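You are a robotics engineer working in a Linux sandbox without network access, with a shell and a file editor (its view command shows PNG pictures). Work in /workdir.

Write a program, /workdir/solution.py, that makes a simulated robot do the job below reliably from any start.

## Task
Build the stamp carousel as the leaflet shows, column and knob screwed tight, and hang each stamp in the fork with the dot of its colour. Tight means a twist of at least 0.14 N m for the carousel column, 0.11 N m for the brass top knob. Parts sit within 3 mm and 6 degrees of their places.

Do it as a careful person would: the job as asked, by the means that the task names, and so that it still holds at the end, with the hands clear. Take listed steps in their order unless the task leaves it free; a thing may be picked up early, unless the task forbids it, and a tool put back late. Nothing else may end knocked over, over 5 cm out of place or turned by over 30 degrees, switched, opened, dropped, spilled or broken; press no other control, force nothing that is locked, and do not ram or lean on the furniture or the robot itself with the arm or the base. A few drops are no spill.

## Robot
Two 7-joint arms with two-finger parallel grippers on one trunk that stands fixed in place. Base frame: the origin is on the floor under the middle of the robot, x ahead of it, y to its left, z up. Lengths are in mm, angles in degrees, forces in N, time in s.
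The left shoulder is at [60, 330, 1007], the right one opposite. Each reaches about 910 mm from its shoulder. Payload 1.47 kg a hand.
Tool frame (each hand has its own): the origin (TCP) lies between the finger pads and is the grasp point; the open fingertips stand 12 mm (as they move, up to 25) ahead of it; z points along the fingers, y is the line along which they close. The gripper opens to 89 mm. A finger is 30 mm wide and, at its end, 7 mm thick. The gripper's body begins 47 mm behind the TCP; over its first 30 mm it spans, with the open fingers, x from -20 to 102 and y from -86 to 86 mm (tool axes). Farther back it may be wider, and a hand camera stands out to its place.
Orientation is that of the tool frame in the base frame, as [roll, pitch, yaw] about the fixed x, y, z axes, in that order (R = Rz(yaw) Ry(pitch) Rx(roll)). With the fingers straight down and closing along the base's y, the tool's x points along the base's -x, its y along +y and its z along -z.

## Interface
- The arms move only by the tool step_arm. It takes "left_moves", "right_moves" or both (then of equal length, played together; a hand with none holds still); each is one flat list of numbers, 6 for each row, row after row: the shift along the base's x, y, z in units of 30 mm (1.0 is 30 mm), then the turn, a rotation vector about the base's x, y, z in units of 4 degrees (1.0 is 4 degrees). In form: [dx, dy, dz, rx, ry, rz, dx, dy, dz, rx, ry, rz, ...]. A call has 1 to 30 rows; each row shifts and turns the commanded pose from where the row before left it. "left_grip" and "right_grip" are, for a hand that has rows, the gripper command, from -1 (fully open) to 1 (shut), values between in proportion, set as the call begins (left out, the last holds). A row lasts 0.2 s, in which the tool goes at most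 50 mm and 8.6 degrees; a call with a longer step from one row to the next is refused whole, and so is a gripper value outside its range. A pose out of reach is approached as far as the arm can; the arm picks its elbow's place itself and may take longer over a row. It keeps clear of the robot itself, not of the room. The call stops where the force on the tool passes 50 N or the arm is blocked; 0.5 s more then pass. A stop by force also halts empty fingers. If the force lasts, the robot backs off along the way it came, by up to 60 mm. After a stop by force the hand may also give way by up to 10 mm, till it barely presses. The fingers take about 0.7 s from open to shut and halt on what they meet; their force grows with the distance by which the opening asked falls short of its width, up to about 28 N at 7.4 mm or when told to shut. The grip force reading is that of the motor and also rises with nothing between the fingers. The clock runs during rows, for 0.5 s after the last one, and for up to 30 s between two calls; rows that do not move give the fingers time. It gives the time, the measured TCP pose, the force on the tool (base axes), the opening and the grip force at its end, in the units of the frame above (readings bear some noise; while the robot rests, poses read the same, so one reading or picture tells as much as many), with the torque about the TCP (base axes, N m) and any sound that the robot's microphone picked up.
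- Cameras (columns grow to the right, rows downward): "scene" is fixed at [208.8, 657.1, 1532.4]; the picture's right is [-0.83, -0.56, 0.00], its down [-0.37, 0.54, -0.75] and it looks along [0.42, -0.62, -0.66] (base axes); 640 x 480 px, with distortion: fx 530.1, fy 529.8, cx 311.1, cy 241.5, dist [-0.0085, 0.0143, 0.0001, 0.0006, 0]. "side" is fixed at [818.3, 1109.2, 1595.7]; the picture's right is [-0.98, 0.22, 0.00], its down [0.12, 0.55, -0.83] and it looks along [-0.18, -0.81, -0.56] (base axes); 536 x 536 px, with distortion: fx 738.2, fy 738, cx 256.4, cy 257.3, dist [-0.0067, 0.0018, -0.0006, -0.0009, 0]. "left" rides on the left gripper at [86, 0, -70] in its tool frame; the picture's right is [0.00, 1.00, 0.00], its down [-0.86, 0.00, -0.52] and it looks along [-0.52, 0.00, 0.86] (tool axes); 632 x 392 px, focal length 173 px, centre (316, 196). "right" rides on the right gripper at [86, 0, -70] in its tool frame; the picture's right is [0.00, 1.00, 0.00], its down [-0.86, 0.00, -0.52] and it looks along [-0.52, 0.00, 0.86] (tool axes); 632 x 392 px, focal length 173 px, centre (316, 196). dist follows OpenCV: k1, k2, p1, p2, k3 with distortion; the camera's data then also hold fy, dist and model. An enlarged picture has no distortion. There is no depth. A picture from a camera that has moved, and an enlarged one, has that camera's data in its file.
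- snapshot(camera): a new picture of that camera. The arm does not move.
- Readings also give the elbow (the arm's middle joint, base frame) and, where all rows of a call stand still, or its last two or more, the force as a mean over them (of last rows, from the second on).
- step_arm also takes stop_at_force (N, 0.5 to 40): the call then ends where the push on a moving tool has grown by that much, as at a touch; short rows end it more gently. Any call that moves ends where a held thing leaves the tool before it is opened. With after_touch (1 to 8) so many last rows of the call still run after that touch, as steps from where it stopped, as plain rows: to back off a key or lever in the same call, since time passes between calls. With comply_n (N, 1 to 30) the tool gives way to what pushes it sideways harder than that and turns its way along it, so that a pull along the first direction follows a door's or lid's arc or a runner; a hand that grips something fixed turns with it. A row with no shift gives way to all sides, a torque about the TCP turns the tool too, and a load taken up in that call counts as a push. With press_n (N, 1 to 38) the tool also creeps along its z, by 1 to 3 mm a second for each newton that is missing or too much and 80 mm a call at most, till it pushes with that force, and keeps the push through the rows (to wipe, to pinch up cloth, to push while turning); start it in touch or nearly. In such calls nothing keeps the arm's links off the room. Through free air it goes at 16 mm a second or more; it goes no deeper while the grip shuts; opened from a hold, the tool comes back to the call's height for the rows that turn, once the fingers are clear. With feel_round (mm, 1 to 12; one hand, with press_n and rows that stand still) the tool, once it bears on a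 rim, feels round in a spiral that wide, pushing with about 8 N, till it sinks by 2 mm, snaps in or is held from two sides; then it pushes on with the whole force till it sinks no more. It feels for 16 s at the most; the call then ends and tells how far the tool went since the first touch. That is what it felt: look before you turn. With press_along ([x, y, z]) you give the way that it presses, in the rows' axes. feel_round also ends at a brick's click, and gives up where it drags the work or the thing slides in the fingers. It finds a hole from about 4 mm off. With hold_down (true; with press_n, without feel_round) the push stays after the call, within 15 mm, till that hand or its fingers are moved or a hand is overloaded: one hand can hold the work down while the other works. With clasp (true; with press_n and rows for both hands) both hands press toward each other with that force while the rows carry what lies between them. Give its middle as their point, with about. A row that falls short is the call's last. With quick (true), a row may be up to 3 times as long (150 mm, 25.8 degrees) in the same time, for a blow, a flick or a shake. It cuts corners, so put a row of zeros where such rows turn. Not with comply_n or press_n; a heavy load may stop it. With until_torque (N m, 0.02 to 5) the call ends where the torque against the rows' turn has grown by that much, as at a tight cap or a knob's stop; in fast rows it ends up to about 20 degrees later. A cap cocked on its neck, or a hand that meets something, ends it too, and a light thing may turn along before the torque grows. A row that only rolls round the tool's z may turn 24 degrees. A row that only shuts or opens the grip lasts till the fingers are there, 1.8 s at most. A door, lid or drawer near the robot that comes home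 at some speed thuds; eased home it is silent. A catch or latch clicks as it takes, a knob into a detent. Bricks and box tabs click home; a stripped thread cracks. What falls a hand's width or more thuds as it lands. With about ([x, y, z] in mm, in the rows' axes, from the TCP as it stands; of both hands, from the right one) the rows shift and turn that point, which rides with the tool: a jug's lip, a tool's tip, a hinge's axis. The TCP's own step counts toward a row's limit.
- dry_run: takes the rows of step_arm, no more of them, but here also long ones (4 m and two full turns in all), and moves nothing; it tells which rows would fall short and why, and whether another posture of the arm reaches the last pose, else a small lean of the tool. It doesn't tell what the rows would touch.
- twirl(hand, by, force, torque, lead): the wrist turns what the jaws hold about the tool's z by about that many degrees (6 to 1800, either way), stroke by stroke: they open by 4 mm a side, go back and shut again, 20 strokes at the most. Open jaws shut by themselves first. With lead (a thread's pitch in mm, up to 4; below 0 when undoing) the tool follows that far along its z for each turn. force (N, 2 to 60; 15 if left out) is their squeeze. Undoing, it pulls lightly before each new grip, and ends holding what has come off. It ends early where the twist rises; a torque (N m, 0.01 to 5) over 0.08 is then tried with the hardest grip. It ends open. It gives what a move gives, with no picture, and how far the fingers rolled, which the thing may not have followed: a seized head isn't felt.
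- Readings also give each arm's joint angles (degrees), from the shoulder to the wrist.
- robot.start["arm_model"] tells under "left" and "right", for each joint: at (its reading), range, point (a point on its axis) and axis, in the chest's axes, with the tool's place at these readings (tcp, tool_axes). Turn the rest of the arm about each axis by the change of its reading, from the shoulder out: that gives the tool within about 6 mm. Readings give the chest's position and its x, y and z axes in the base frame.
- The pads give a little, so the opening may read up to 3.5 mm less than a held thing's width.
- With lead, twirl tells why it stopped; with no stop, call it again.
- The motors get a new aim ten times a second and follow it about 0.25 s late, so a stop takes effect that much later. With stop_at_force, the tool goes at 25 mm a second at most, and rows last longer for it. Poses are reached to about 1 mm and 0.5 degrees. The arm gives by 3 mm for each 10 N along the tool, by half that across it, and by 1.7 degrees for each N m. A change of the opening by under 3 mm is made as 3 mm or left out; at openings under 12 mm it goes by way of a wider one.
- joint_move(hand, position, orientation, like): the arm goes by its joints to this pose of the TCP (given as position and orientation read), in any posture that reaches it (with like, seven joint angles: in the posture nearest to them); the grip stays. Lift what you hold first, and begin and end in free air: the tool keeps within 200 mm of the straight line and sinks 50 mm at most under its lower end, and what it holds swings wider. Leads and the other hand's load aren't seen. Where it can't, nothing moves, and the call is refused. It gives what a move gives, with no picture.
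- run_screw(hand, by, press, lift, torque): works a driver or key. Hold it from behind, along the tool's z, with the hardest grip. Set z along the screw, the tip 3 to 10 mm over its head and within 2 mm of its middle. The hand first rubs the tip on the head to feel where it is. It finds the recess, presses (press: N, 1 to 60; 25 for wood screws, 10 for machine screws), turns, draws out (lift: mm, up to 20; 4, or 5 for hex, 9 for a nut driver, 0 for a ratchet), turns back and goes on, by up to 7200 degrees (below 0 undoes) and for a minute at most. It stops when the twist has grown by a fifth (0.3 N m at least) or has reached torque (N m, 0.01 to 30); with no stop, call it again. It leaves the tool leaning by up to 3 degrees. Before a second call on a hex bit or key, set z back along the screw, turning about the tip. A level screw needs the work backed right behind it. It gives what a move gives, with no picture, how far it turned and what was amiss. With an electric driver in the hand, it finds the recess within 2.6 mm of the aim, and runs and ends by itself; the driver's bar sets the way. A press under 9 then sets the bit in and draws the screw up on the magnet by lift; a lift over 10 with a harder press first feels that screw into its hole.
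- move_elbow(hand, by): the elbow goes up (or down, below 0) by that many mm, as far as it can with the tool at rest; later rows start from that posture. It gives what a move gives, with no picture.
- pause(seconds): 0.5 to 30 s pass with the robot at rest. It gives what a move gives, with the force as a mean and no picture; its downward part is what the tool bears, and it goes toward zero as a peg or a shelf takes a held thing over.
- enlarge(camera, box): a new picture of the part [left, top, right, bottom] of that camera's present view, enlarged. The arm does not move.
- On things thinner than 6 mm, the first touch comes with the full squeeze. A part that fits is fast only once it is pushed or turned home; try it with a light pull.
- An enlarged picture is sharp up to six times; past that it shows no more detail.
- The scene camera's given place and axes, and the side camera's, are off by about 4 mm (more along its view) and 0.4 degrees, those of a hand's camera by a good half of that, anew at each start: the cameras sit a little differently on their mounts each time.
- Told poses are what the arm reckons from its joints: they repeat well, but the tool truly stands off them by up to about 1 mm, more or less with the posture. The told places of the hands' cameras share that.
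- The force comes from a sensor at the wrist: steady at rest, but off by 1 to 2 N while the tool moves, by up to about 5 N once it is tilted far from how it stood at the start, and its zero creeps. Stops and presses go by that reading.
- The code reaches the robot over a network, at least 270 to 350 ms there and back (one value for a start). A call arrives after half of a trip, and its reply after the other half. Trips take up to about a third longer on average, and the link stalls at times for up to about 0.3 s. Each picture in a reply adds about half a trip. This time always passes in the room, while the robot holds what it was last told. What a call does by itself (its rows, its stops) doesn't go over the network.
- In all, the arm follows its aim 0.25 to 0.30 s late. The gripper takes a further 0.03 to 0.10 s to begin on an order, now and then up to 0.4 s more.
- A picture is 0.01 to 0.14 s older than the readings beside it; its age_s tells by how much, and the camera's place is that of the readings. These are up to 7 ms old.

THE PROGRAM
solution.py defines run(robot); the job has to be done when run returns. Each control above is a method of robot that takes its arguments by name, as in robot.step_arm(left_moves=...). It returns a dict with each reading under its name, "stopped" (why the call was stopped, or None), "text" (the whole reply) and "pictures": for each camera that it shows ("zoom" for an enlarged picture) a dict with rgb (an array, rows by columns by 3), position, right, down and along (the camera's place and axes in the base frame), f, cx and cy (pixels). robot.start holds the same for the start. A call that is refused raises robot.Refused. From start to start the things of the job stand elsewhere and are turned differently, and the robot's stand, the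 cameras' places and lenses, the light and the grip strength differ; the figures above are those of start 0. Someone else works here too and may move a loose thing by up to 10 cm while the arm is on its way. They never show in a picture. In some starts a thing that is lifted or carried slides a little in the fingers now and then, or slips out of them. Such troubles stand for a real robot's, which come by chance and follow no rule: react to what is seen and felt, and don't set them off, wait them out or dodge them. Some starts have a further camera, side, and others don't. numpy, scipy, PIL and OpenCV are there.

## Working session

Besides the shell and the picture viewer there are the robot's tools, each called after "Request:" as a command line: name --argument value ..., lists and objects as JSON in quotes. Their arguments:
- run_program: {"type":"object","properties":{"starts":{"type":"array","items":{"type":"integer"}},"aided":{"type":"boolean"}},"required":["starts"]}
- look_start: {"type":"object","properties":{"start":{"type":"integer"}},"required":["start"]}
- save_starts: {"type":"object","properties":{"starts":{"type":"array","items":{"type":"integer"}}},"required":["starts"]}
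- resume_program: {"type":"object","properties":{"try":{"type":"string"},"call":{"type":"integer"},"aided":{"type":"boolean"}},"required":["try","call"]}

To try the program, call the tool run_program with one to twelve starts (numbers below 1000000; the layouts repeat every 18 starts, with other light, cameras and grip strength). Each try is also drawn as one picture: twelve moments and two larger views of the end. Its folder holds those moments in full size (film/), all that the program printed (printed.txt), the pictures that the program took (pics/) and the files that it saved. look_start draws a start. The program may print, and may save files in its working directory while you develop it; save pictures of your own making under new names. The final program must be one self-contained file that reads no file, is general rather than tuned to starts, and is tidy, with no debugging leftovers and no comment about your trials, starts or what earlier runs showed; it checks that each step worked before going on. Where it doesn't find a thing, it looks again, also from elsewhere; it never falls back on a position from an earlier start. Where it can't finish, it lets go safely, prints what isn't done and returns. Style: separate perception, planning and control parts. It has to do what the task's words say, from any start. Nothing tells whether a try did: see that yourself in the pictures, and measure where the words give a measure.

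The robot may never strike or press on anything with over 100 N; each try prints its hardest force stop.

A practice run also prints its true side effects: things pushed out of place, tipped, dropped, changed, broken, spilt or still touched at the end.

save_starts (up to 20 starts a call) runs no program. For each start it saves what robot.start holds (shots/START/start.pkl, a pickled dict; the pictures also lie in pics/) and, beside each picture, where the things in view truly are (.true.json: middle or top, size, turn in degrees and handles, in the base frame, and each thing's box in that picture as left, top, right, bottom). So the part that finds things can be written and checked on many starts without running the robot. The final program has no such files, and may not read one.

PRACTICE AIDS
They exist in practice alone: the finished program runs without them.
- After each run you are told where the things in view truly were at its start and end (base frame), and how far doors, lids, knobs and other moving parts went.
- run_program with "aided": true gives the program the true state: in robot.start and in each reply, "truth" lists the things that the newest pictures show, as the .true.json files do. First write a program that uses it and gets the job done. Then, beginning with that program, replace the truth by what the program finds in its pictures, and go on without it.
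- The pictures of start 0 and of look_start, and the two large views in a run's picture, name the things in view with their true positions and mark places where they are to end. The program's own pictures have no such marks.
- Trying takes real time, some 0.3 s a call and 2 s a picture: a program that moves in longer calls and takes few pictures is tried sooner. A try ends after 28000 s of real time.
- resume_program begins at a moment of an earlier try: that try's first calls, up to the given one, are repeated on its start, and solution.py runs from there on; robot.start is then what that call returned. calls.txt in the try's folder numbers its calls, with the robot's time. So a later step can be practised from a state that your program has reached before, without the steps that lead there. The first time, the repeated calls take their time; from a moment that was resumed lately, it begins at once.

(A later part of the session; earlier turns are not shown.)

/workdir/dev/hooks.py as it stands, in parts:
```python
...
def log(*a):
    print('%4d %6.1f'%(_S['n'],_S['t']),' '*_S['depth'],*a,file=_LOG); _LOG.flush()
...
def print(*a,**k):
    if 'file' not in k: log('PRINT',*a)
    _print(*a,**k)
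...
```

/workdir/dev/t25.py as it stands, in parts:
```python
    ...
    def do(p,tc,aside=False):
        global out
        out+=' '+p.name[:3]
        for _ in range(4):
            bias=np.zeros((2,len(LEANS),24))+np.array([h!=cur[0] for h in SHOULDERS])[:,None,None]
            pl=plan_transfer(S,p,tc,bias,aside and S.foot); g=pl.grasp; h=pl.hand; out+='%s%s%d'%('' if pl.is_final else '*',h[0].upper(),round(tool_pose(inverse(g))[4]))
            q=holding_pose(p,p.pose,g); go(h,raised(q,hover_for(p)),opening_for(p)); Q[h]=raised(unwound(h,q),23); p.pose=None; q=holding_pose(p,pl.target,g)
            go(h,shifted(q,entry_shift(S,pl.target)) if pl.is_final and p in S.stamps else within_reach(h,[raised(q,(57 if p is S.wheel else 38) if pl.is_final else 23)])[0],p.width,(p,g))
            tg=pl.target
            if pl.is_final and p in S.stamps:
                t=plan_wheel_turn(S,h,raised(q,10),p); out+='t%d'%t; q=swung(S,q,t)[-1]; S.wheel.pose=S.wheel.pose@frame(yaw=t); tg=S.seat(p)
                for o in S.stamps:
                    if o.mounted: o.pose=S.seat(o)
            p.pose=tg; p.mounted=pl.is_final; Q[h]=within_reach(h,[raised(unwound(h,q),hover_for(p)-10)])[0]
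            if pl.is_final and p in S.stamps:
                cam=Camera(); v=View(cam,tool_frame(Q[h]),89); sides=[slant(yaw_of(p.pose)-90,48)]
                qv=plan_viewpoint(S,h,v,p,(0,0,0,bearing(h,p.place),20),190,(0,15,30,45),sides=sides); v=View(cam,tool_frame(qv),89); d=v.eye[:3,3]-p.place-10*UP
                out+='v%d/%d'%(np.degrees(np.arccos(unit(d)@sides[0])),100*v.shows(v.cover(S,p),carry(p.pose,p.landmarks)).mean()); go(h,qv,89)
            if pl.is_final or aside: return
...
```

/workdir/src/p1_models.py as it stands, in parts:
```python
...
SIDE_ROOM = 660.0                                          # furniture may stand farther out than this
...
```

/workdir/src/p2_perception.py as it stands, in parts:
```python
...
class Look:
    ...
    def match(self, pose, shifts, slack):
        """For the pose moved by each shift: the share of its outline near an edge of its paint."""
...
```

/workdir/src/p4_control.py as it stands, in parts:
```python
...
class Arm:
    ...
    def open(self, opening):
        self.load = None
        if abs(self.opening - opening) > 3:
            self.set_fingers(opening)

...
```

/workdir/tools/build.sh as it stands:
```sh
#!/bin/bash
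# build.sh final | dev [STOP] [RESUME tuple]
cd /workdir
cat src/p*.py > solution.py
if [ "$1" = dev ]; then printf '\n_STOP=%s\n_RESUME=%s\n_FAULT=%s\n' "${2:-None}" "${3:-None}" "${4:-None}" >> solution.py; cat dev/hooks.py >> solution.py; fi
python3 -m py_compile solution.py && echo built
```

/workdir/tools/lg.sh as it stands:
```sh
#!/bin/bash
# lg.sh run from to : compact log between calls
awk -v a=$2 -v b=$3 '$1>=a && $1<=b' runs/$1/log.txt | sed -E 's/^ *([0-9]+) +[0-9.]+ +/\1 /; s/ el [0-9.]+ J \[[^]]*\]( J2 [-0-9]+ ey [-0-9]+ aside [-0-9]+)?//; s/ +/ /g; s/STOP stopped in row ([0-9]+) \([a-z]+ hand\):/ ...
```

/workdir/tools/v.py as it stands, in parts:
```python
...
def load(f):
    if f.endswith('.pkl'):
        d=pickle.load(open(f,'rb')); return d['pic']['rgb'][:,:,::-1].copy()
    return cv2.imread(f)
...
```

```bash
cd /workdir; grep -H "MOVED\|not where" runs/01[5679]_*/log.txt | sed -E 's/ +/ /g' | cut -c1-120 | head -30; grep -h "PRINT Trouble" runs/017_*/log.txt | sed -E 's/.*Trouble: //' | sort | uniq -c | sort -rn; sed -i 's/plan_wheel_turn(S,h,raised(q,10),p)/(plan_wheel_turn(S,h,raised(q,10),p,[o for o in S.stamps if o is not p and not o.mounted]) if [o for o in S.stamps if o is not p and not o.mounted] else 0)/' dev/t25.py; (python3 dev/t25.py 0 2 4 6 8 10 12 14 16 > /tmp/a0 2>&1 & python3 dev/t25.py 1 3 5 7 9 11 13 15 17 > /tmp/a1 2>&1; wait); cat /tmp/a0 /tmp/a1 | cut -c1-200
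```

```text
     10 the yellow stamp was not found
      3 the right hand did not get there (None)
      3 the green stamp does not hang right
      2 the grip on the column failed
      2 the column was not found
      1 there is no free way for the left hand
      1 the yellow stamp slipped out of the fingers
      1 the yellow stamp does not hang right
      1 the yellow stamp could not be taken
      1 the wheel would not go on
      1 the wheel was not felt under the purple stamp's head
      1 the red stamp slipped out of the fingers
      1 the purple stamp slipped out of the fingers
      1 the column slid far in the fingers
      1 the column could not be taken
      1 the black stamp does not hang right
0: colL0(301|34) [-105] wheL0(350|273) knoL0(450|251) pur*R0(293|0)R10(99|68)t-60v2/100 blaR20(329|69)t-60v2/100 yelR10(176|72)t-55v6/100 redR10(163|65)t-65v2/100 bluR10(173|73)t-60v2/100 greR10(306|6
2: col*R30(522|0)R0(249|33) [-90] wheR0(284|266) kno*L0(160|0)R0(269|252) purR0(232|142)t-60v7/100 blaR10(271|76)t-55v4/100 greR0(126|71)t-65v7/100 redR0(238|77)t-40v6/100 bluR0(348|76)t-35v4/100 yelR
4: colL0(365|34) [-90] wheL0(290|264) knoL0(318|249) bluR0(409|70)t-60v4/100 greR0(204|74)t-60v4/100 redR0(222|64)t-40v1/100 yelR0(151|84)t-80v4/100 blaR0(218|112)t-60v4/100 purR0(331|88)t0v1/100 gap 
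6: col*L10(116|0)L0(162|48) [-90] kno*L10(361|103) wheL0(368|334) knoL0(261|244) redR0(122|68)t-60v1/100 yelR10(373|238)t-25v7/100 purR10(229|93)t-90v1/100 bluR0(236|65)t-65v1/100 greR0(150|83)t-60v1/
8: colL0(213|34) [-60] blu*L0(44|0) wheL0(305|271) kno*L20(112|0)L0(309|249) blaR0(256|93)t-60v3/100 greR0(332|74)t-50v3/100 redR0(317|69)t-70v3/100 bluR0(101|70)t-60v3/100 purR0(165|63)t-50v3/100 yel
10: colL0(307|34) [-60] wheL0(286|261) knoL0(359|239) greR0(141|116)t60v5/100 blaR0(315|143)t60v5/100 purR0(100|76)t60v5/100 yelR0(344|94)t60v5/100 redR0(175|83)t60v5/100 bluR0(99|68)t0v2/100 gap 9 4s
12: colL0(471|35) [-60] blu*R0(194|0) wheL0(412|377) knoL0(395|266) greR0(184|156)t-60v7/100 yelR0(358|230)t-60v7/100 purR0(82|63)t-60v7/100 bluR0(119|87)t-60v7/100 blaR0(161|61)t-60v7/100 redR0(159|6
14: col*L10(125|0)L0(157|49) [-90] wheL10(338|268) kno*L20(262|0)R0(260|243) blaR0(168|61)t60v4/100 redR0(102|65)t60v4/100 greR0(212|68)t60v4/100 purR0(144|69)t60v4/100 bluR0(149|75)t60v4/100 yelR0(17
16: col*L10(227|0)R0(207|33) [-120] yel*R0(58|0) gre*R0(396|102) wheR10(362|268) knoR0(324|247) bluR0(238|123)t-60v1/100 purR0(96|65)t90v9/98 yelR0(101|69)t90v3/100 blaR0(224|74)t60v3/100 greR0(145|67
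1: colL0(226|33) [-90] kno*L0(175|0) wheL0(380|259) knoL0(341|239) purL0(183|73)t-60v7/100 yelL0(91|68)t-60v7/100 bluR0(356|69)t-60v7/100 greR0(260|69)t-45v1/100 blaR0(201|71)t-75v7/100 redR0(372|86)t
3: colL0(356|34) [-105] bla*R0(39|0) wheL0(298|272) knoL0(394|256) blaR0(100|68)t-60v5/100 bluR0(242|72)t-60v5/100 redR0(136|111)t-60v5/100 purR0(265|89)t-40v1/100 greR0(207|66)t-80v5/100 yelR0(181|65
5: colL0(258|34) [-90] wheL0(280|254) kno*L20(249|0)L0(272|254) bluR0(323|101)t-60v4/100 yelR0(99|68)t-60v4/100 purR0(245|76)t-45v5/100 blaR0(275|93)t-75v4/100 redR0(124|66)t-60v4/100 greR0(260|86)t0v
7: colL0(265|34) [-75] wheL0(380|259) knoL0(287|236) blaR0(261|106)t-60v1/100 bluL0(83|63)t-55v3/100 redR0(289|85)t-65v1/100 greR0(301|85)t-60v1/100 purR0(208|68)t-40v4/100 yelR0(241|71)t0v5/100 gap 9
9: colL0(373|34) [-60] blu*R0(130|0) wheR0(382|261) knoL0(535|248) redR0(178|58)t60v1/100 greR0(130|57)t60v1/100 blaR0(245|70)t50v9/100 purR0(127|67)t70v1/100 yelR0(201|65)t50v9/100 bluR0(137|72)t0v3/
11: col*L20(156|0)L0(187|33) [-75] pur*R0(80|0) wheL0(281|255) knoL0(247|227) bluR0(206|72)t-60v7/100 blaR0(395|68)t-60v7/100 yelR0(426|86)t-60v7/100 purR0(108|85)t-60v7/100 redR0(141|89)t-60v7/100 gr
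13: colL0(212|34) [-90] wheL0(359|265) knoL0(390|251) purL0(133|63)t-60v8/100 yelL10(109|62)t-60v8/100 bluL0(216|75)t-60v8/100 bla*R30(315|0)L0(110|63)t-60v8/100 greR10(225|63)t-60v6/100 redR10(338|69
15: col*L10(469|0)L0(189|33) [-90] wheL0(296|270) knoL0(350|239) bluR0(116|86)t-40v4/100 blaR10(337|78)t-80v1/100 yelR0(123|68)t-40v4/100 redR10(273|68)t-80v1/100 gre*R10(263|0)R0(99|67)t-60v1/100 pur
17: col*L10(172|0)L0(158|49) [-105] wheL0(347|269) kno*R20(434|260)L0(318|240) purR10(319|70)t-60v2/100 yelR10(111|60)t-60v2/100 redR10(228|76)t-60v2/100 bluR10(165|58)t-35v3/100 blaR10(171|73)t-75v8/
```

```bash
cd /workdir; cat > dev/t43.py <<'E'
import re,glob,sys,pickle,numpy as np,os
for run in sorted(sum([glob.glob('runs/%s_*'%r) for r in sys.argv[1:]],[])):
    L=open(run+'/log.txt').read().splitlines(); first={}
    for l in L:
        m=re.match(r' *(\d+) +[\d.]+ +> grip (\w+)',l)
        if m: first.setdefault(m[2],int(m[1]))
    prev={}; out=[]
    for f in sorted(glob.glob(run+'/st/p*.pkl')):
        n=int(f[-8:-4]); T=pickle.load(open(f,'rb'))['truth']
        for k,t in T.items():
            if 'centre' not in t: continue
            key=[w for w in ('red','yellow','green','blue','purple','black','column','wheel','knob') if w in k]; c=np.array(t['centre'],float)
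            if k in prev and np.linalg.norm(c-prev[k])>8 and n<=first.get(key[0] if key else '',1e9): out.append('%d %s %s'%(n,k[:14],(c-prev[k]).round().astype(int).tolist()))
            prev[k]=c
    if out: print(run[5:],out[:4])
E
python3 dev/t43.py 015 017 019
```

```text
015_start1 ['92 brass top knob [-7, -56, 0]']
017_start60 ['106 brass top knob [-80, -47, 0]']
019_start67 ['234 brass top knob [47, 36, 1]', '235 brass top knob [8, 6, -2]']
019_start76 ['108 carousel wheel [73, 4, 0]']
019_start77 ['118 brass top knob [62, -44, -1]']
```

```bash
cd /workdir; tools/lg.sh 017_start60 95 140 160 | grep -v "^[0-9]* \. " | head -50; echo; tools/lg.sh 019_start76 100 130 160 | grep -v "^[0-9]* \. \|poke" | head -40
```

```text
95 < tighten 0.24 
97 > feel_top column
102 < feel_top -0.90 
102 === STEP 3 call 102
102 > put_wheel
102 > fetch knob
102 > pick knob T(right to [-15. 0.] lean 0 [527. 135. 800.])False 
102 > park
107 seen knob 0.00 
107 > find knob
107 > look_round knob 130
112 seen knob 0.78 [ 548.2 -141.3 800. ] -0.0/0.0 ERR [-0.79 1.72 0.3 ] yaw 0.0 tilt 0
112 seen knob 0.39 [ 551.8 -127.4 814. ] -96.7/90.0 ERR [1.21 2.36 1. ] yaw 0.0 tilt 0
112 seen knob 0.46 [ 560. -158.7 807.4] 125.8/68.2 ERR [ 3.77 -5.71 -0.63] yaw 0.0 tilt 0
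112 seen knob 0.52 [ 549.2 -145.8 826.6] -0.0/180.0 ERR [ 0.19 -2.82 0.3 ] yaw 0.0 tilt 0
112 < look_round True 
112 < pick False 
112 > pick knob T(right to [45. 0.] lean 0 [ 527. -173. 800.])False 
116 seen knob 0.83 [ 548.3 -141.2 800. ] -0.0/0.0 ERR [-0.66 1.81 0.3 ] yaw 0.0 tilt 0
116 > grip knob [-0. 0. 30.5] -30.0/180.0
122 infingers 0.74 before ERR [-0.71 1.26 0.32] yaw 0.0 tilt 0
122 load knob d [0. 0. 0.62] rot [0. 0. 0.] end [0. 0. 0.62] w 27.6 ERR [-0.58 1.13 -0.62] yaw 0.0 tilt 0
122 < pick True 
122 > set_down [ 527.4 -172.8 800. ] -105.0/0.0
122 route 0.1s (548,-141,15) (540,-142,15) (532,-143,15) (523,-144,15) (520,-148,15) (522,-156,15) (525,-164,15) (527,-172,16)
124 infingers 0.74 before ERR [-0.5 1.84 -0.49] yaw 0.0 tilt 0
124 load knob d [-0. -0. -0.1] rot [-0. 0. 0.] end [-0. -0. -0.1] w 27.6 ERR [ 0.53 1.47 -0.33] yaw 0.0 tilt 0
127 > release
129 > mount wheel 0.00 
129 > fetch wheel 
129 > park
130 > measure_carousel [625.9 25.9 960.5 -30. 0. ]
134 near column 0.95 d [-0.83 -0.01 0. ] ERR [ 0.02 -0.07 -0.5 ] yaw 0.0 tilt 0
134 > pick wheel T(left to [-30. 0.] lean 0 [625. 26. 930.])True 
138 seen wheel 0.88 [603.7 302.6 800. ] 13.5/0.0 ERR [-0.34 0.63 -0.5 ] yaw 0.5 tilt 0
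138 > grip wheel [ 0. -0. 30.5] -180.0/180.0

101 < feel_top -0.90 
101 === STEP 3 call 101
101 > put_wheel
101 > mount wheel 0.00 
101 > fetch wheel 
101 > measure_carousel [517.9 158.7 960.5 -15. 0. ]
105 near column 0.94 d [-0.15 -0.29 0. ] ERR [-0.3 -0.61 -0.5 ] yaw 0.0 tilt 0
105 > pick wheel T(left to [-15. 0.] lean 0 [518. 158. 930.])True 
109 seen wheel 0.00 
109 > find wheel
109 > look_round wheel 130
114 seen wheel 0.94 [542.9 355.1 800. ] 29.5/0.0 ERR [-0.09 -1.9 -0.5 ] yaw -0.5 tilt 0
114 seen wheel 0.54 [539.7 352.2 807. ] 29.4/0.0 ERR [-3.29 -4.81 6.5 ] yaw -0.6 tilt 0
114 < look_round True 
114 < pick False 
114 > pick wheel T(left to [-45. 0.] lean 0 [518. 158. 930.])True 
118 seen wheel 0.88 [543.1 355.9 800. ] 29.5/0.0 ERR [ 0.12 -1.11 -0.5 ] yaw -0.5 tilt 0
118 > grip wheel [ 0. -0. 30.5] 165.0/180.0 26.00
124 load wheel d [-0. -0. 0.22] rot [-0.02 -0.02 8.3 ] end [-0. -0. 0.22] w 23.9 ERR [-0.05 -0.19 0.08] yaw 0.2 tilt 0
124 < pick True 
124 < fetch [517.7 158.4 930. ] -30.0/0.0 
124 > thread_on wheel [517.7 158.4 930. ] -30.0/0.0 0.00
124 route 0.3s (543,355,22) (518,336,48) (516,318,85) (532,293,116) (531,267,150) (529,244,186) (523,201,186) (517,158,186)
125 INJECT wheel r 22 h 187
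128 PRINT Trouble: the wheel slipped out of the fingers
128 > recover
129 > put_wheel
129 > mount wheel 0.00 
129 > fetch wheel 
129 > find wheel
129 > look_round wheel 130
```

```bash
cd /workdir
cp -r src src_v6; tools/build.sh dev
```

```text
built
```

Request:
run_program --starts '[78,79,80,81,82,83,84,85,86,87,88,89]' --aided true

```text
start 78: the program ran to its end; ended at 1440 s after 539 calls; force stops 0; side effects: none; picture: runs/021_start78/film.png
truly, at the start (base frame, mm): iron carousel foot middle [625.0, 26.0, 819.0], turned -94.0 degrees; carousel wheel middle [604.0, 302.0, 811.0], turned 163.0 degrees; red office stamp middle [605.0, -168.0, 837.0], turned -104.0 degrees; yellow office stamp middle [584.0, 162.0, 837.0], turned -176.0 degrees; green office stamp middle [704.0, -167.0, 837.0], turned -118.0 degrees; blue office stamp middle [673.0, -262.0, 837.0], turned -172.0 degrees; purple office stamp middle [604.0, -242.0, 837.0], turned 117.0 degrees; black office stamp middle [528.0, -91.0, 837.0], turned -120.0 degrees; carousel column middle [734.0, 259.0, 869.0], turned 4.0 degrees; brass top knob middle [629.0, -96.0, 813.0], turned -117.0 degrees
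truly, at the end (base frame, mm): iron carousel foot middle [625.0, 25.0, 819.0], turned -94.0 degrees; carousel wheel middle [625.0, 26.0, 940.0], turned 122.0 degrees; red office stamp middle [673.0, 57.0, 916.0], turned 124.0 degrees; yellow office stamp middle [622.0, 83.0, 916.0], turned -178.0 degrees; green office stamp middle [576.0, 53.0, 916.0], turned -119.0 degrees; blue office stamp middle [577.0, -3.0, 916.0], turned -60.0 degrees; purple office stamp middle [627.0, -29.0, 916.0], turned 4.0 degrees; black office stamp middle [674.0, -1.0, 916.0], turned 62.0 degrees; carousel column middle [625.0, 25.0, 894.0], turned -20.0 degrees; brass top knob middle [625.0, 25.0, 966.0], turned -68.0 degrees
truly, parts that move: top tissue drawer slides from 0 (shut) to 336 (open) mm: 0 at the start, 0 to 0 on the way, 0 at the end; top card drawer slides from 0 (shut) to 336 (open) mm: 0 at the start, 0 to 0 on the way, 0 at the end; third tissue drawer slides from 0 (shut) to 336 (open) mm: 0 at the start, 0 to 0 on the way, 0 at the end; third card drawer slides from 0 (shut) to 336 (open) mm: 0 at the start, 0 to 0 on the way, 0 at the end
Trouble: the knob slipped out of the fingers
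Trouble: the green stamp slipped out of the fingers
The carousel is built.
CHECK purple [-2.6  0.   1.9  0. ]
end t=1438 calls=536 cpu=47

start 79: the program ran to its end; ended at 1291 s after 453 calls; force stops 0; side effects: none; picture: runs/021_start79/film.png
truly, at the start (base frame, mm): iron carousel foot middle [504.0, 158.0, 819.0], turned 178.0 degrees; carousel wheel middle [482.0, 366.0, 811.0], turned 135.0 degrees; red office stamp middle [609.0, -173.0, 837.0], turned -96.0 degrees; yellow office stamp middle [431.0, -73.0, 837.0], turned -159.0 degrees; green office stamp middle [496.0, -193.0, 837.0], turned -129.0 degrees; blue office stamp middle [503.0, 25.0, 837.0], turned 75.0 degrees; purple office stamp middle [549.0, -119.0, 837.0], turned 152.0 degrees; black office stamp middle [679.0, -76.0, 837.0], turned -155.0 degrees; carousel column middle [639.0, 351.0, 869.0], turned -4.0 degrees; brass top knob middle [627.0, -1.0, 813.0], turned 131.0 degrees
truly, at the end (base frame, mm): iron carousel foot middle [504.0, 158.0, 819.0], turned 178.0 degrees; carousel wheel middle [504.0, 158.0, 940.0], turned 51.0 degrees; red office stamp middle [548.0, 124.0, 916.0], turned 50.0 degrees; yellow office stamp middle [556.0, 178.0, 916.0], turned 110.0 degrees; green office stamp middle [514.0, 214.0, 916.0], turned 170.0 degrees; blue office stamp middle [462.0, 194.0, 916.0], turned -128.0 degrees; purple office stamp middle [452.0, 139.0, 916.0], turned -71.0 degrees; black office stamp middle [496.0, 103.0, 916.0], turned -6.0 degrees; carousel column middle [504.0, 158.0, 894.0], turned -64.0 degrees; brass top knob middle [504.0, 158.0, 965.0], turned -154.0 degrees
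truly, parts that move: top tissue drawer slides from 0 (shut) to 336 (open) mm: 0 at the start, 0 to 0 on the way, 0 at the end; top card drawer slides from 0 (shut) to 336 (open) mm: 0 at the start, 0 to 0 on the way, 0 at the end; third card drawer slides from 0 (shut) to 336 (open) mm: 0 at the start, 0 to 0 on the way, 0 at the end; third tissue drawer slides from 0 (shut) to 336 (open) mm: 0 at the start, 0 to 0 on the way, 0 at the end
Trouble: the blue stamp slipped out of the fingers
Trouble: the yellow stamp does not hang right
The carousel is built.
CHECK ok
end t=1289 calls=450 cpu=40

start 80: the program ran to its end; ended at 1360 s after 500 calls; force stops 0; side effects: none; picture: runs/021_start80/film.png
truly, at the start (base frame, mm): iron carousel foot middle [524.0, 93.0, 819.0], turned -77.0 degrees; carousel wheel middle [569.0, 287.0, 811.0], turned 85.0 degrees; red office stamp middle [486.0, -77.0, 837.0], turned 170.0 degrees; yellow office stamp middle [702.0, -259.0, 837.0], turned -145.0 degrees; green office stamp middle [577.0, -253.0, 837.0], turned 170.0 degrees; blue office stamp middle [543.0, -33.0, 837.0], turned 73.0 degrees; purple office stamp middle [673.0, -90.0, 837.0], turned -166.0 degrees; black office stamp middle [564.0, -180.0, 837.0], turned -38.0 degrees; carousel column middle [693.0, 168.0, 869.0], turned 24.0 degrees; brass top knob middle [714.0, 275.0, 813.0], turned -41.0 degrees; stamp carousel leaflet middle [824.0, 20.0, 933.0], turned -90.0 degrees
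truly, at the end (base frame, mm): iron carousel foot middle [524.0, 93.0, 819.0], turned -77.0 degrees; carousel wheel middle [524.0, 93.0, 940.0], turned -38.0 degrees; red office stamp middle [490.0, 49.0, 916.0], turned -38.0 degrees; yellow office stamp middle [545.0, 42.0, 916.0], turned 22.0 degrees; green office stamp middle [579.0, 85.0, 916.0], turned 84.0 degrees; blue office stamp middle [558.0, 138.0, 916.0], turned 144.0 degrees; purple office stamp middle [503.0, 146.0, 916.0], turned -159.0 degrees; black office stamp middle [467.0, 102.0, 916.0], turned -99.0 degrees; carousel column middle [524.0, 93.0, 894.0], turned 39.0 degrees; brass top knob middle [524.0, 93.0, 965.0], turned 154.0 degrees
truly, parts that move: top tissue drawer slides from 0 (shut) to 336 (open) mm: 0 at the start, 0 to 0 on the way, 0 at the end; top card drawer slides from 0 (shut) to 336 (open) mm: 0 at the start, 0 to 0 on the way, 0 at the end; third tissue drawer slides from 0 (shut) to 336 (open) mm: 0 at the start, 0 to 0 on the way, 0 at the end; third card drawer slides from 0 (shut) to 336 (open) mm: 0 at the start, 0 to 0 on the way, 0 at the end
Trouble: the wheel slipped out of the fingers
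Trouble: the knob slipped out of the fingers
The carousel is built.
CHECK ok
end t=1358 calls=497 cpu=46

start 81: the program ran to its end; ended at 1157 s after 410 calls; force stops 0; side effects: none; picture: runs/021_start81/film.png
truly, at the start (base frame, mm): iron carousel foot middle [523.0, -110.0, 819.0], turned -173.0 degrees; carousel wheel middle [547.0, 148.0, 811.0], turned 121.0 degrees; red office stamp middle [571.0, -336.0, 837.0], turned 77.0 degrees; yellow office stamp middle [684.0, -329.0, 837.0], turned -120.0 degrees; green office stamp middle [624.0, -272.0, 837.0], turned -4.0 degrees; blue office stamp middle [639.0, -73.0, 837.0], turned 178.0 degrees; purple office stamp middle [494.0, -257.0, 837.0], turned 130.0 degrees; black office stamp middle [520.0, -393.0, 837.0], turned -169.0 degrees; carousel column middle [686.0, 193.0, 869.0], turned 11.0 degrees; brass top knob middle [740.0, 229.0, 813.0], turned 106.0 degrees; stamp carousel leaflet middle [809.0, -54.0, 933.0], turned -90.0 degrees
truly, at the end (base frame, mm): iron carousel foot middle [523.0, -110.0, 819.0], turned -173.0 degrees; carousel wheel middle [523.0, -110.0, 940.0], turned 158.0 degrees; red office stamp middle [544.0, -57.0, 916.0], turned 160.0 degrees; yellow office stamp middle [487.0, -66.0, 916.0], turned -142.0 degrees; green office stamp middle [468.0, -118.0, 916.0], turned -83.0 degrees; blue office stamp middle [502.0, -162.0, 916.0], turned -23.0 degrees; purple office stamp middle [557.0, -155.0, 916.0], turned 37.0 degrees; black office stamp middle [577.0, -102.0, 916.0], turned 100.0 degrees; carousel column middle [523.0, -110.0, 894.0], turned -43.0 degrees; brass top knob middle [523.0, -110.0, 966.0], turned 6.0 degrees
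truly, parts that move: top tissue drawer slides from 0 (shut) to 336 (open) mm: 0 at the start, 0 to 0 on the way, 0 at the end; top card drawer slides from 0 (shut) to 336 (open) mm: 0 at the start, 0 to 0 on the way, 0 at the end; third tissue drawer slides from 0 (shut) to 336 (open) mm: 0 at the start, 0 to 0 on the way, 0 at the end; third card drawer slides from 0 (shut) to 336 (open) mm: 0 at the start, 0 to 0 on the way, 0 at the end
The carousel is built.
CHECK black [-2.   0.   1.6  0. ]
end t=1155 calls=407 cpu=35

start 82: the program ran to its end; ended at 1332 s after 503 calls; force stops 0; side effects: none; picture: runs/021_start82/film.png
truly, at the start (base frame, mm): iron carousel foot middle [525.0, -22.0, 819.0], turned -9.0 degrees; carousel wheel middle [561.0, 170.0, 811.0], turned -84.0 degrees; red office stamp middle [496.0, -234.0, 837.0], turned -22.0 degrees; yellow office stamp middle [749.0, -276.0, 837.0], turned -66.0 degrees; green office stamp middle [578.0, -224.0, 837.0], turned 81.0 degrees; blue office stamp middle [626.0, -161.0, 837.0], turned 117.0 degrees; purple office stamp middle [544.0, -160.0, 837.0], turned 2.0 degrees; black office stamp middle [485.0, -347.0, 837.0], turned -173.0 degrees; carousel column middle [683.0, 208.0, 869.0], turned -4.0 degrees; brass top knob middle [431.0, 150.0, 813.0], turned 175.0 degrees
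truly, at the end (base frame, mm): iron carousel foot middle [524.0, -22.0, 819.0], turned -9.0 degrees; carousel wheel middle [524.0, -21.0, 940.0], turned -148.0 degrees; red office stamp middle [495.0, 28.0, 916.0], turned -148.0 degrees; yellow office stamp middle [467.0, -22.0, 916.0], turned -89.0 degrees; green office stamp middle [497.0, -69.0, 916.0], turned -28.0 degrees; blue office stamp middle [554.0, -69.0, 916.0], turned 32.0 degrees; purple office stamp middle [580.0, -19.0, 916.0], turned 92.0 degrees; black office stamp middle [550.0, 28.0, 916.0], turned 152.0 degrees; carousel column middle [524.0, -22.0, 894.0], turned -63.0 degrees; brass top knob middle [524.0, -22.0, 965.0], turned 176.0 degrees
truly, parts that move: top tissue drawer slides from 0 (shut) to 336 (open) mm: 0 at the start, 0 to 0 on the way, 0 at the end; top card drawer slides from 0 (shut) to 336 (open) mm: 0 at the start, 0 to 0 on the way, 0 at the end; third tissue drawer slides from 0 (shut) to 336 (open) mm: 0 at the start, 0 to 0 on the way, 0 at the end; third card drawer slides from 0 (shut) to 336 (open) mm: 0 at the start, 0 to 0 on the way, 0 at the end
Trouble: the black stamp does not hang right
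Trouble: the purple stamp slipped out of the fingers
Trouble: the purple stamp slipped out of the fingers
The carousel is built.
CHECK green [-2.4  0.   1.9  0. ]
end t=1330 calls=500 cpu=45

start 83: the program ran to its end; ended at 276 s after 102 calls; force stops 0; side effects: none; picture: runs/021_start83/film.png
truly, at the start (base frame, mm): iron carousel foot middle [587.0, 6.0, 819.0], turned -1.0 degrees; carousel wheel middle [548.0, 190.0, 811.0], turned 8.0 degrees; red office stamp middle [603.0, -205.0, 837.0], turned -86.0 degrees; yellow office stamp middle [595.0, -365.0, 837.0], turned 53.0 degrees; green office stamp middle [527.0, -220.0, 837.0], turned 71.0 degrees; blue office stamp middle [480.0, -86.0, 837.0], turned -90.0 degrees; purple office stamp middle [604.0, -97.0, 837.0], turned 47.0 degrees; black office stamp middle [654.0, -347.0, 837.0], turned -3.0 degrees; carousel column middle [805.0, 199.0, 869.0], turned 3.0 degrees; brass top knob middle [680.0, 105.0, 813.0], turned -24.0 degrees; stamp carousel leaflet middle [799.0, -151.0, 933.0], turned -90.0 degrees
truly, at the end (base frame, mm): iron carousel foot middle [587.0, 6.0, 819.0], turned -1.0 degrees; carousel wheel middle [548.0, 190.0, 811.0], turned 8.0 degrees; red office stamp middle [603.0, -205.0, 837.0], turned -86.0 degrees; yellow office stamp middle [595.0, -365.0, 837.0], turned 53.0 degrees; green office stamp middle [527.0, -220.0, 837.0], turned 71.0 degrees; blue office stamp middle [480.0, -86.0, 837.0], turned -90.0 degrees; purple office stamp middle [604.0, -97.0, 837.0], turned 47.0 degrees; black office stamp middle [654.0, -347.0, 837.0], turned -3.0 degrees; carousel column middle [805.0, 199.0, 869.0], turned 3.0 degrees; brass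 top knob middle [680.0, 105.0, 813.0], turned -24.0 degrees
truly, parts that move: top tissue drawer slides from 0 (shut) to 336 (open) mm: 0 at the start, 0 to 0 on the way, 0 at the end; top card drawer slides from 0 (shut) to 336 (open) mm: 0 at the start, 0 to 0 on the way, 0 at the end
Trouble: the fallen column can't be stood up
Trouble: the fallen column can't be stood up
Trouble: the fallen column can't be stood up
Trouble: the fallen column can't be stood up
Trouble: the fallen column can't be stood up
Trouble: the fallen column can't be stood up
Trouble: the fallen column can't be stood up
Not done: screw the column on, put the wheel on, screw the knob on, hang the red stamp, hang the yellow stamp, hang the green stamp, hang the blue stamp, hang the purple stamp, hang the black stamp
CHECK column [218. 193.  50.] wheel [-39. 184.  -8.] knob [93. 99. -6.] red [155.  -79.  -90.3   0. ] yellow [314.5 -79.   51.8   0. ] green [177.2 -79.   85.9   0. ] blue [ 84.5 -79.  -40.7   0. ] purple [ 47.8 -79.   37.6   0. ] black [302.7 -79.  -13.7   0. ]
end t=274 calls=99 cpu=64

start 84: the program ran to its end; ended at 1192 s after 447 calls; force stops 0; side effects: none; picture: runs/021_start84/film.png
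truly, at the start (base frame, mm): iron carousel foot middle [537.0, -24.0, 819.0], turned 79.0 degrees; carousel wheel middle [510.0, 283.0, 811.0], turned -143.0 degrees; red office stamp middle [672.0, -211.0, 837.0], turned 78.0 degrees; yellow office stamp middle [538.0, 122.0, 837.0], turned -37.0 degrees; green office stamp middle [503.0, -244.0, 837.0], turned -156.0 degrees; blue office stamp middle [648.0, -75.0, 837.0], turned 93.0 degrees; purple office stamp middle [611.0, -147.0, 837.0], turned 147.0 degrees; black office stamp middle [498.0, -162.0, 837.0], turned -68.0 degrees; carousel column middle [701.0, 349.0, 869.0], turned -31.0 degrees; brass top knob middle [663.0, 242.0, 813.0], turned -155.0 degrees
truly, at the end (base frame, mm): iron carousel foot middle [536.0, -24.0, 819.0], turned 79.0 degrees; carousel wheel middle [536.0, -24.0, 940.0], turned -90.0 degrees; red office stamp middle [480.0, -25.0, 916.0], turned -90.0 degrees; yellow office stamp middle [508.0, -72.0, 916.0], turned -29.0 degrees; green office stamp middle [564.0, -72.0, 916.0], turned 31.0 degrees; blue office stamp middle [591.0, -24.0, 916.0], turned 90.0 degrees; purple office stamp middle [563.0, 25.0, 916.0], turned 150.0 degrees; black office stamp middle [507.0, 25.0, 916.0], turned -148.0 degrees; carousel column middle [536.0, -24.0, 894.0], turned -59.0 degrees; brass top knob middle [536.0, -24.0, 965.0], turned -129.0 degrees
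truly, parts that move: top tissue drawer slides from 0 (shut) to 336 (open) mm: 0 at the start, 0 to 0 on the way, 0 at the end; third tissue drawer slides from 0 (shut) to 336 (open) mm: 0 at the start, 0 to 0 on the way, 0 at the end; top card drawer slides from 0 (shut) to 336 (open) mm: 0 at the start, 0 to 0 on the way, 0 at the end; third card drawer slides from 0 (shut) to 336 (open) mm: 0 at the start, 0 to 0 on the way, 0 at the end
The carousel is built.
CHECK ok
end t=1191 calls=444 cpu=40

start 85: the program ran to its end; ended at 1195 s after 428 calls; force stops 0; side effects: none; picture: runs/021_start85/film.png
truly, at the start (base frame, mm): iron carousel foot middle [622.0, 132.0, 819.0], turned 83.0 degrees; carousel wheel middle [557.0, 358.0, 811.0], turned -157.0 degrees; red office stamp middle [642.0, -281.0, 837.0], turned -118.0 degrees; yellow office stamp middle [676.0, -28.0, 837.0], turned 90.0 degrees; green office stamp middle [655.0, -165.0, 837.0], turned -105.0 degrees; blue office stamp middle [520.0, -109.0, 837.0], turned 48.0 degrees; purple office stamp middle [596.0, -69.0, 837.0], turned -172.0 degrees; black office stamp middle [862.0, -207.0, 837.0], turned 95.0 degrees; carousel column middle [695.0, 301.0, 869.0], turned 9.0 degrees; brass top knob middle [748.0, 393.0, 813.0], turned 144.0 degrees
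truly, at the end (base frame, mm): iron carousel foot middle [622.0, 132.0, 819.0], turned 83.0 degrees; carousel wheel middle [621.0, 132.0, 940.0], turned -62.0 degrees; red office stamp middle [572.0, 107.0, 916.0], turned -59.0 degrees; yellow office stamp middle [619.0, 76.0, 916.0], turned -2.0 degrees; green office stamp middle [669.0, 102.0, 916.0], turned 59.0 degrees; blue office stamp middle [671.0, 159.0, 916.0], turned 119.0 degrees; purple office stamp middle [623.0, 190.0, 916.0], turned 177.0 degrees; black office stamp middle [574.0, 162.0, 916.0], turned -123.0 degrees; carousel column middle [622.0, 132.0, 894.0], turned -1.0 degrees; brass top knob middle [622.0, 132.0, 966.0], turned 131.0 degrees
truly, parts that move: top tissue drawer slides from 0 (shut) to 336 (open) mm: 0 at the start, 0 to 0 on the way, 0 at the end; top card drawer slides from 0 (shut) to 336 (open) mm: 0 at the start, 0 to 0 on the way, 0 at the end; third card drawer slides from 0 (shut) to 336 (open) mm: 0 at the start, 0 to 0 on the way, 0 at the end; third tissue drawer slides from 0 (shut) to 336 (open) mm: 0 at the start, 0 to 0 on the way, 0 at the end
Trouble: the green stamp does not hang right
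The carousel is built.
CHECK red [-0.7  0.   4.4  0. ]
end t=1194 calls=425 cpu=40

start 86: the program ran to its end; ended at 1172 s after 431 calls; force stops 0; side effects: none; picture: runs/021_start86/film.png
truly, at the start (base frame, mm): iron carousel foot middle [623.0, -37.0, 819.0], turned 50.0 degrees; carousel wheel middle [576.0, 217.0, 811.0], turned -20.0 degrees; red office stamp middle [579.0, -173.0, 837.0], turned -168.0 degrees; yellow office stamp middle [580.0, -275.0, 837.0], turned -42.0 degrees; green office stamp middle [656.0, -320.0, 837.0], turned 68.0 degrees; blue office stamp middle [519.0, -164.0, 837.0], turned -39.0 degrees; purple office stamp middle [704.0, -167.0, 837.0], turned 64.0 degrees; black office stamp middle [684.0, -245.0, 837.0], turned 80.0 degrees; carousel column middle [736.0, 179.0, 869.0], turned -29.0 degrees; brass top knob middle [812.0, 247.0, 813.0], turned -9.0 degrees
truly, at the end (base frame, mm): iron carousel foot middle [622.0, -37.0, 819.0], turned 50.0 degrees; carousel wheel middle [622.0, -37.0, 940.0], turned 74.0 degrees; red office stamp middle [676.0, -51.0, 916.0], turned 76.0 degrees; yellow office stamp middle [662.0, 4.0, 916.0], turned 137.0 degrees; green office stamp middle [607.0, 19.0, 916.0], turned -166.0 degrees; blue office stamp middle [569.0, -21.0, 916.0], turned -105.0 degrees; purple office stamp middle [582.0, -75.0, 916.0], turned -47.0 degrees; black office stamp middle [637.0, -91.0, 916.0], turned 14.0 degrees; carousel column middle [622.0, -37.0, 894.0], turned -59.0 degrees; brass top knob middle [622.0, -37.0, 965.0], turned -70.0 degrees
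truly, parts that move: top tissue drawer slides from 0 (shut) to 336 (open) mm: 0 at the start, 0 to 0 on the way, 0 at the end; top card drawer slides from 0 (shut) to 336 (open) mm: 0 at the start, 0 to 0 on the way, 0 at the end; third card drawer slides from 0 (shut) to 336 (open) mm: 0 at the start, 0 to 0 on the way, 0 at the end; third tissue drawer slides from 0 (shut) to 336 (open) mm: 0 at the start, 0 to 0 on the way, 0 at the end
The carousel is built.
CHECK ok
end t=1170 calls=428 cpu=53

start 87: the program ran to its end; ended at 1138 s after 401 calls; force stops 0; side effects: none; picture: runs/021_start87/film.png
truly, at the start (base frame, mm): iron carousel foot middle [636.0, 35.0, 819.0], turned -118.0 degrees; carousel wheel middle [600.0, 239.0, 811.0], turned -102.0 degrees; red office stamp middle [697.0, -302.0, 837.0], turned 118.0 degrees; yellow office stamp middle [612.0, -160.0, 837.0], turned 122.0 degrees; green office stamp middle [797.0, -360.0, 837.0], turned 129.0 degrees; blue office stamp middle [688.0, -137.0, 837.0], turned 114.0 degrees; purple office stamp middle [623.0, -296.0, 837.0], turned -150.0 degrees; black office stamp middle [511.0, -245.0, 837.0], turned 74.0 degrees; carousel column middle [731.0, 237.0, 869.0], turned -12.0 degrees; brass top knob middle [735.0, 178.0, 813.0], turned 115.0 degrees
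truly, at the end (base frame, mm): iron carousel foot middle [636.0, 35.0, 819.0], turned -118.0 degrees; carousel wheel middle [636.0, 35.0, 940.0], turned -42.0 degrees; red office stamp middle [599.0, -6.0, 916.0], turned -42.0 degrees; yellow office stamp middle [653.0, -18.0, 916.0], turned 17.0 degrees; green office stamp middle [690.0, 25.0, 916.0], turned 80.0 degrees; blue office stamp middle [673.0, 78.0, 916.0], turned 140.0 degrees; purple office stamp middle [618.0, 89.0, 916.0], turned -161.0 degrees; black office stamp middle [581.0, 47.0, 916.0], turned -103.0 degrees; carousel column middle [636.0, 35.0, 894.0], turned -24.0 degrees; brass top knob middle [636.0, 35.0, 966.0], turned 54.0 degrees
truly, parts that move: top card drawer slides from 0 (shut) to 336 (open) mm: 0 at the start, 0 to 0 on the way, 0 at the end; top tissue drawer slides from 0 (shut) to 336 (open) mm: 0 at the start, 0 to 0 on the way, 0 at the end; third tissue drawer slides from 0 (shut) to 336 (open) mm: 0 at the start, 0 to 0 on the way, 0 at the end; third card drawer slides from 0 (shut) to 336 (open) mm: 0 at the start, 0 to 0 on the way, 0 at the end
The carousel is built.
CHECK ok
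end t=1136 calls=398 cpu=37

start 88: the program ran to its end; ended at 1290 s after 485 calls; force stops 0; side effects: none; picture: runs/021_start88/film.png
truly, at the start (base frame, mm): iron carousel foot middle [632.0, -96.0, 819.0], turned -90.0 degrees; carousel wheel middle [554.0, 178.0, 811.0], turned 53.0 degrees; red office stamp middle [470.0, -305.0, 837.0], turned -179.0 degrees; yellow office stamp middle [517.0, -123.0, 837.0], turned -60.0 degrees; green office stamp middle [599.0, 29.0, 837.0], turned -132.0 degrees; blue office stamp middle [693.0, -325.0, 837.0], turned 100.0 degrees; purple office stamp middle [566.0, -251.0, 837.0], turned 100.0 degrees; black office stamp middle [575.0, -365.0, 837.0], turned -17.0 degrees; carousel column middle [730.0, 196.0, 869.0], turned -11.0 degrees; brass top knob middle [489.0, -64.0, 813.0], turned -94.0 degrees
truly, at the end (base frame, mm): iron carousel foot middle [632.0, -96.0, 819.0], turned -90.0 degrees; carousel wheel middle [632.0, -96.0, 940.0], turned -29.0 degrees; red office stamp middle [605.0, -145.0, 916.0], turned -30.0 degrees; yellow office stamp middle [660.0, -143.0, 916.0], turned 31.0 degrees; green office stamp middle [689.0, -95.0, 916.0], turned 89.0 degrees; blue office stamp middle [661.0, -46.0, 916.0], turned 147.0 degrees; purple office stamp middle [604.0, -46.0, 916.0], turned -151.0 degrees; black office stamp middle [577.0, -96.0, 916.0], turned -91.0 degrees; carousel column middle [632.0, -96.0, 894.0], turned -83.0 degrees; brass top knob middle [632.0, -96.0, 966.0], turned 164.0 degrees
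truly, parts that move: top tissue drawer slides from 0 (shut) to 336 (open) mm: 0 at the start, 0 to 0 on the way, 0 at the end; top card drawer slides from 0 (shut) to 336 (open) mm: 0 at the start, 0 to 0 on the way, 0 at the end; third tissue drawer slides from 0 (shut) to 336 (open) mm: 0 at the start, 0 to 0 on the way, 0 at the end; third card drawer slides from 0 (shut) to 336 (open) mm: 0 at the start, 0 to 0 on the way, 0 at the end
Trouble: the black stamp slipped out of the fingers
Trouble: the blue stamp does not hang right
The carousel is built.
CHECK ok
end t=1289 calls=482 cpu=42

start 89: the program ran to its end; ended at 1254 s after 452 calls; force stops 0; side effects: none; picture: runs/021_start89/film.png
truly, at the start (base frame, mm): iron carousel foot middle [660.0, 102.0, 819.0], turned -95.0 degrees; carousel wheel middle [595.0, 364.0, 811.0], turned -50.0 degrees; red office stamp middle [523.0, -99.0, 837.0], turned -32.0 degrees; yellow office stamp middle [635.0, -80.0, 837.0], turned -180.0 degrees; green office stamp middle [633.0, -167.0, 837.0], turned 99.0 degrees; blue office stamp middle [543.0, 39.0, 837.0], turned 62.0 degrees; purple office stamp middle [670.0, -254.0, 837.0], turned 163.0 degrees; black office stamp middle [560.0, -49.0, 837.0], turned -5.0 degrees; carousel column middle [742.0, 352.0, 869.0], turned -19.0 degrees; brass top knob middle [690.0, -28.0, 813.0], turned -148.0 degrees
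truly, at the end (base frame, mm): iron carousel foot middle [661.0, 103.0, 819.0], turned -95.0 degrees; carousel wheel middle [661.0, 103.0, 940.0], turned -73.0 degrees; red office stamp middle [607.0, 87.0, 916.0], turned -74.0 degrees; yellow office stamp middle [649.0, 49.0, 916.0], turned -13.0 degrees; green office stamp middle [702.0, 65.0, 916.0], turned 47.0 degrees; blue office stamp middle [715.0, 121.0, 916.0], turned 111.0 degrees; purple office stamp middle [672.0, 158.0, 916.0], turned 168.0 degrees; black office stamp middle [620.0, 141.0, 916.0], turned -134.0 degrees; carousel column middle [661.0, 103.0, 894.0], turned -27.0 degrees; brass top knob middle [661.0, 103.0, 966.0], turned 170.0 degrees
truly, parts that move: top tissue drawer slides from 0 (shut) to 336 (open) mm: 0 at the start, 0 to 0 on the way, 0 at the end; top card drawer slides from 0 (shut) to 336 (open) mm: 0 at the start, 0 to 0 on the way, 0 at the end; third tissue drawer slides from 0 (shut) to 336 (open) mm: 0 at the start, 0 to 0 on the way, 0 at the end; third card drawer slides from 0 (shut) to 336 (open) mm: 0 at the start, 0 to 0 on the way, 0 at the end
The carousel is built.
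CHECK ok
end t=1252 calls=449 cpu=41
```

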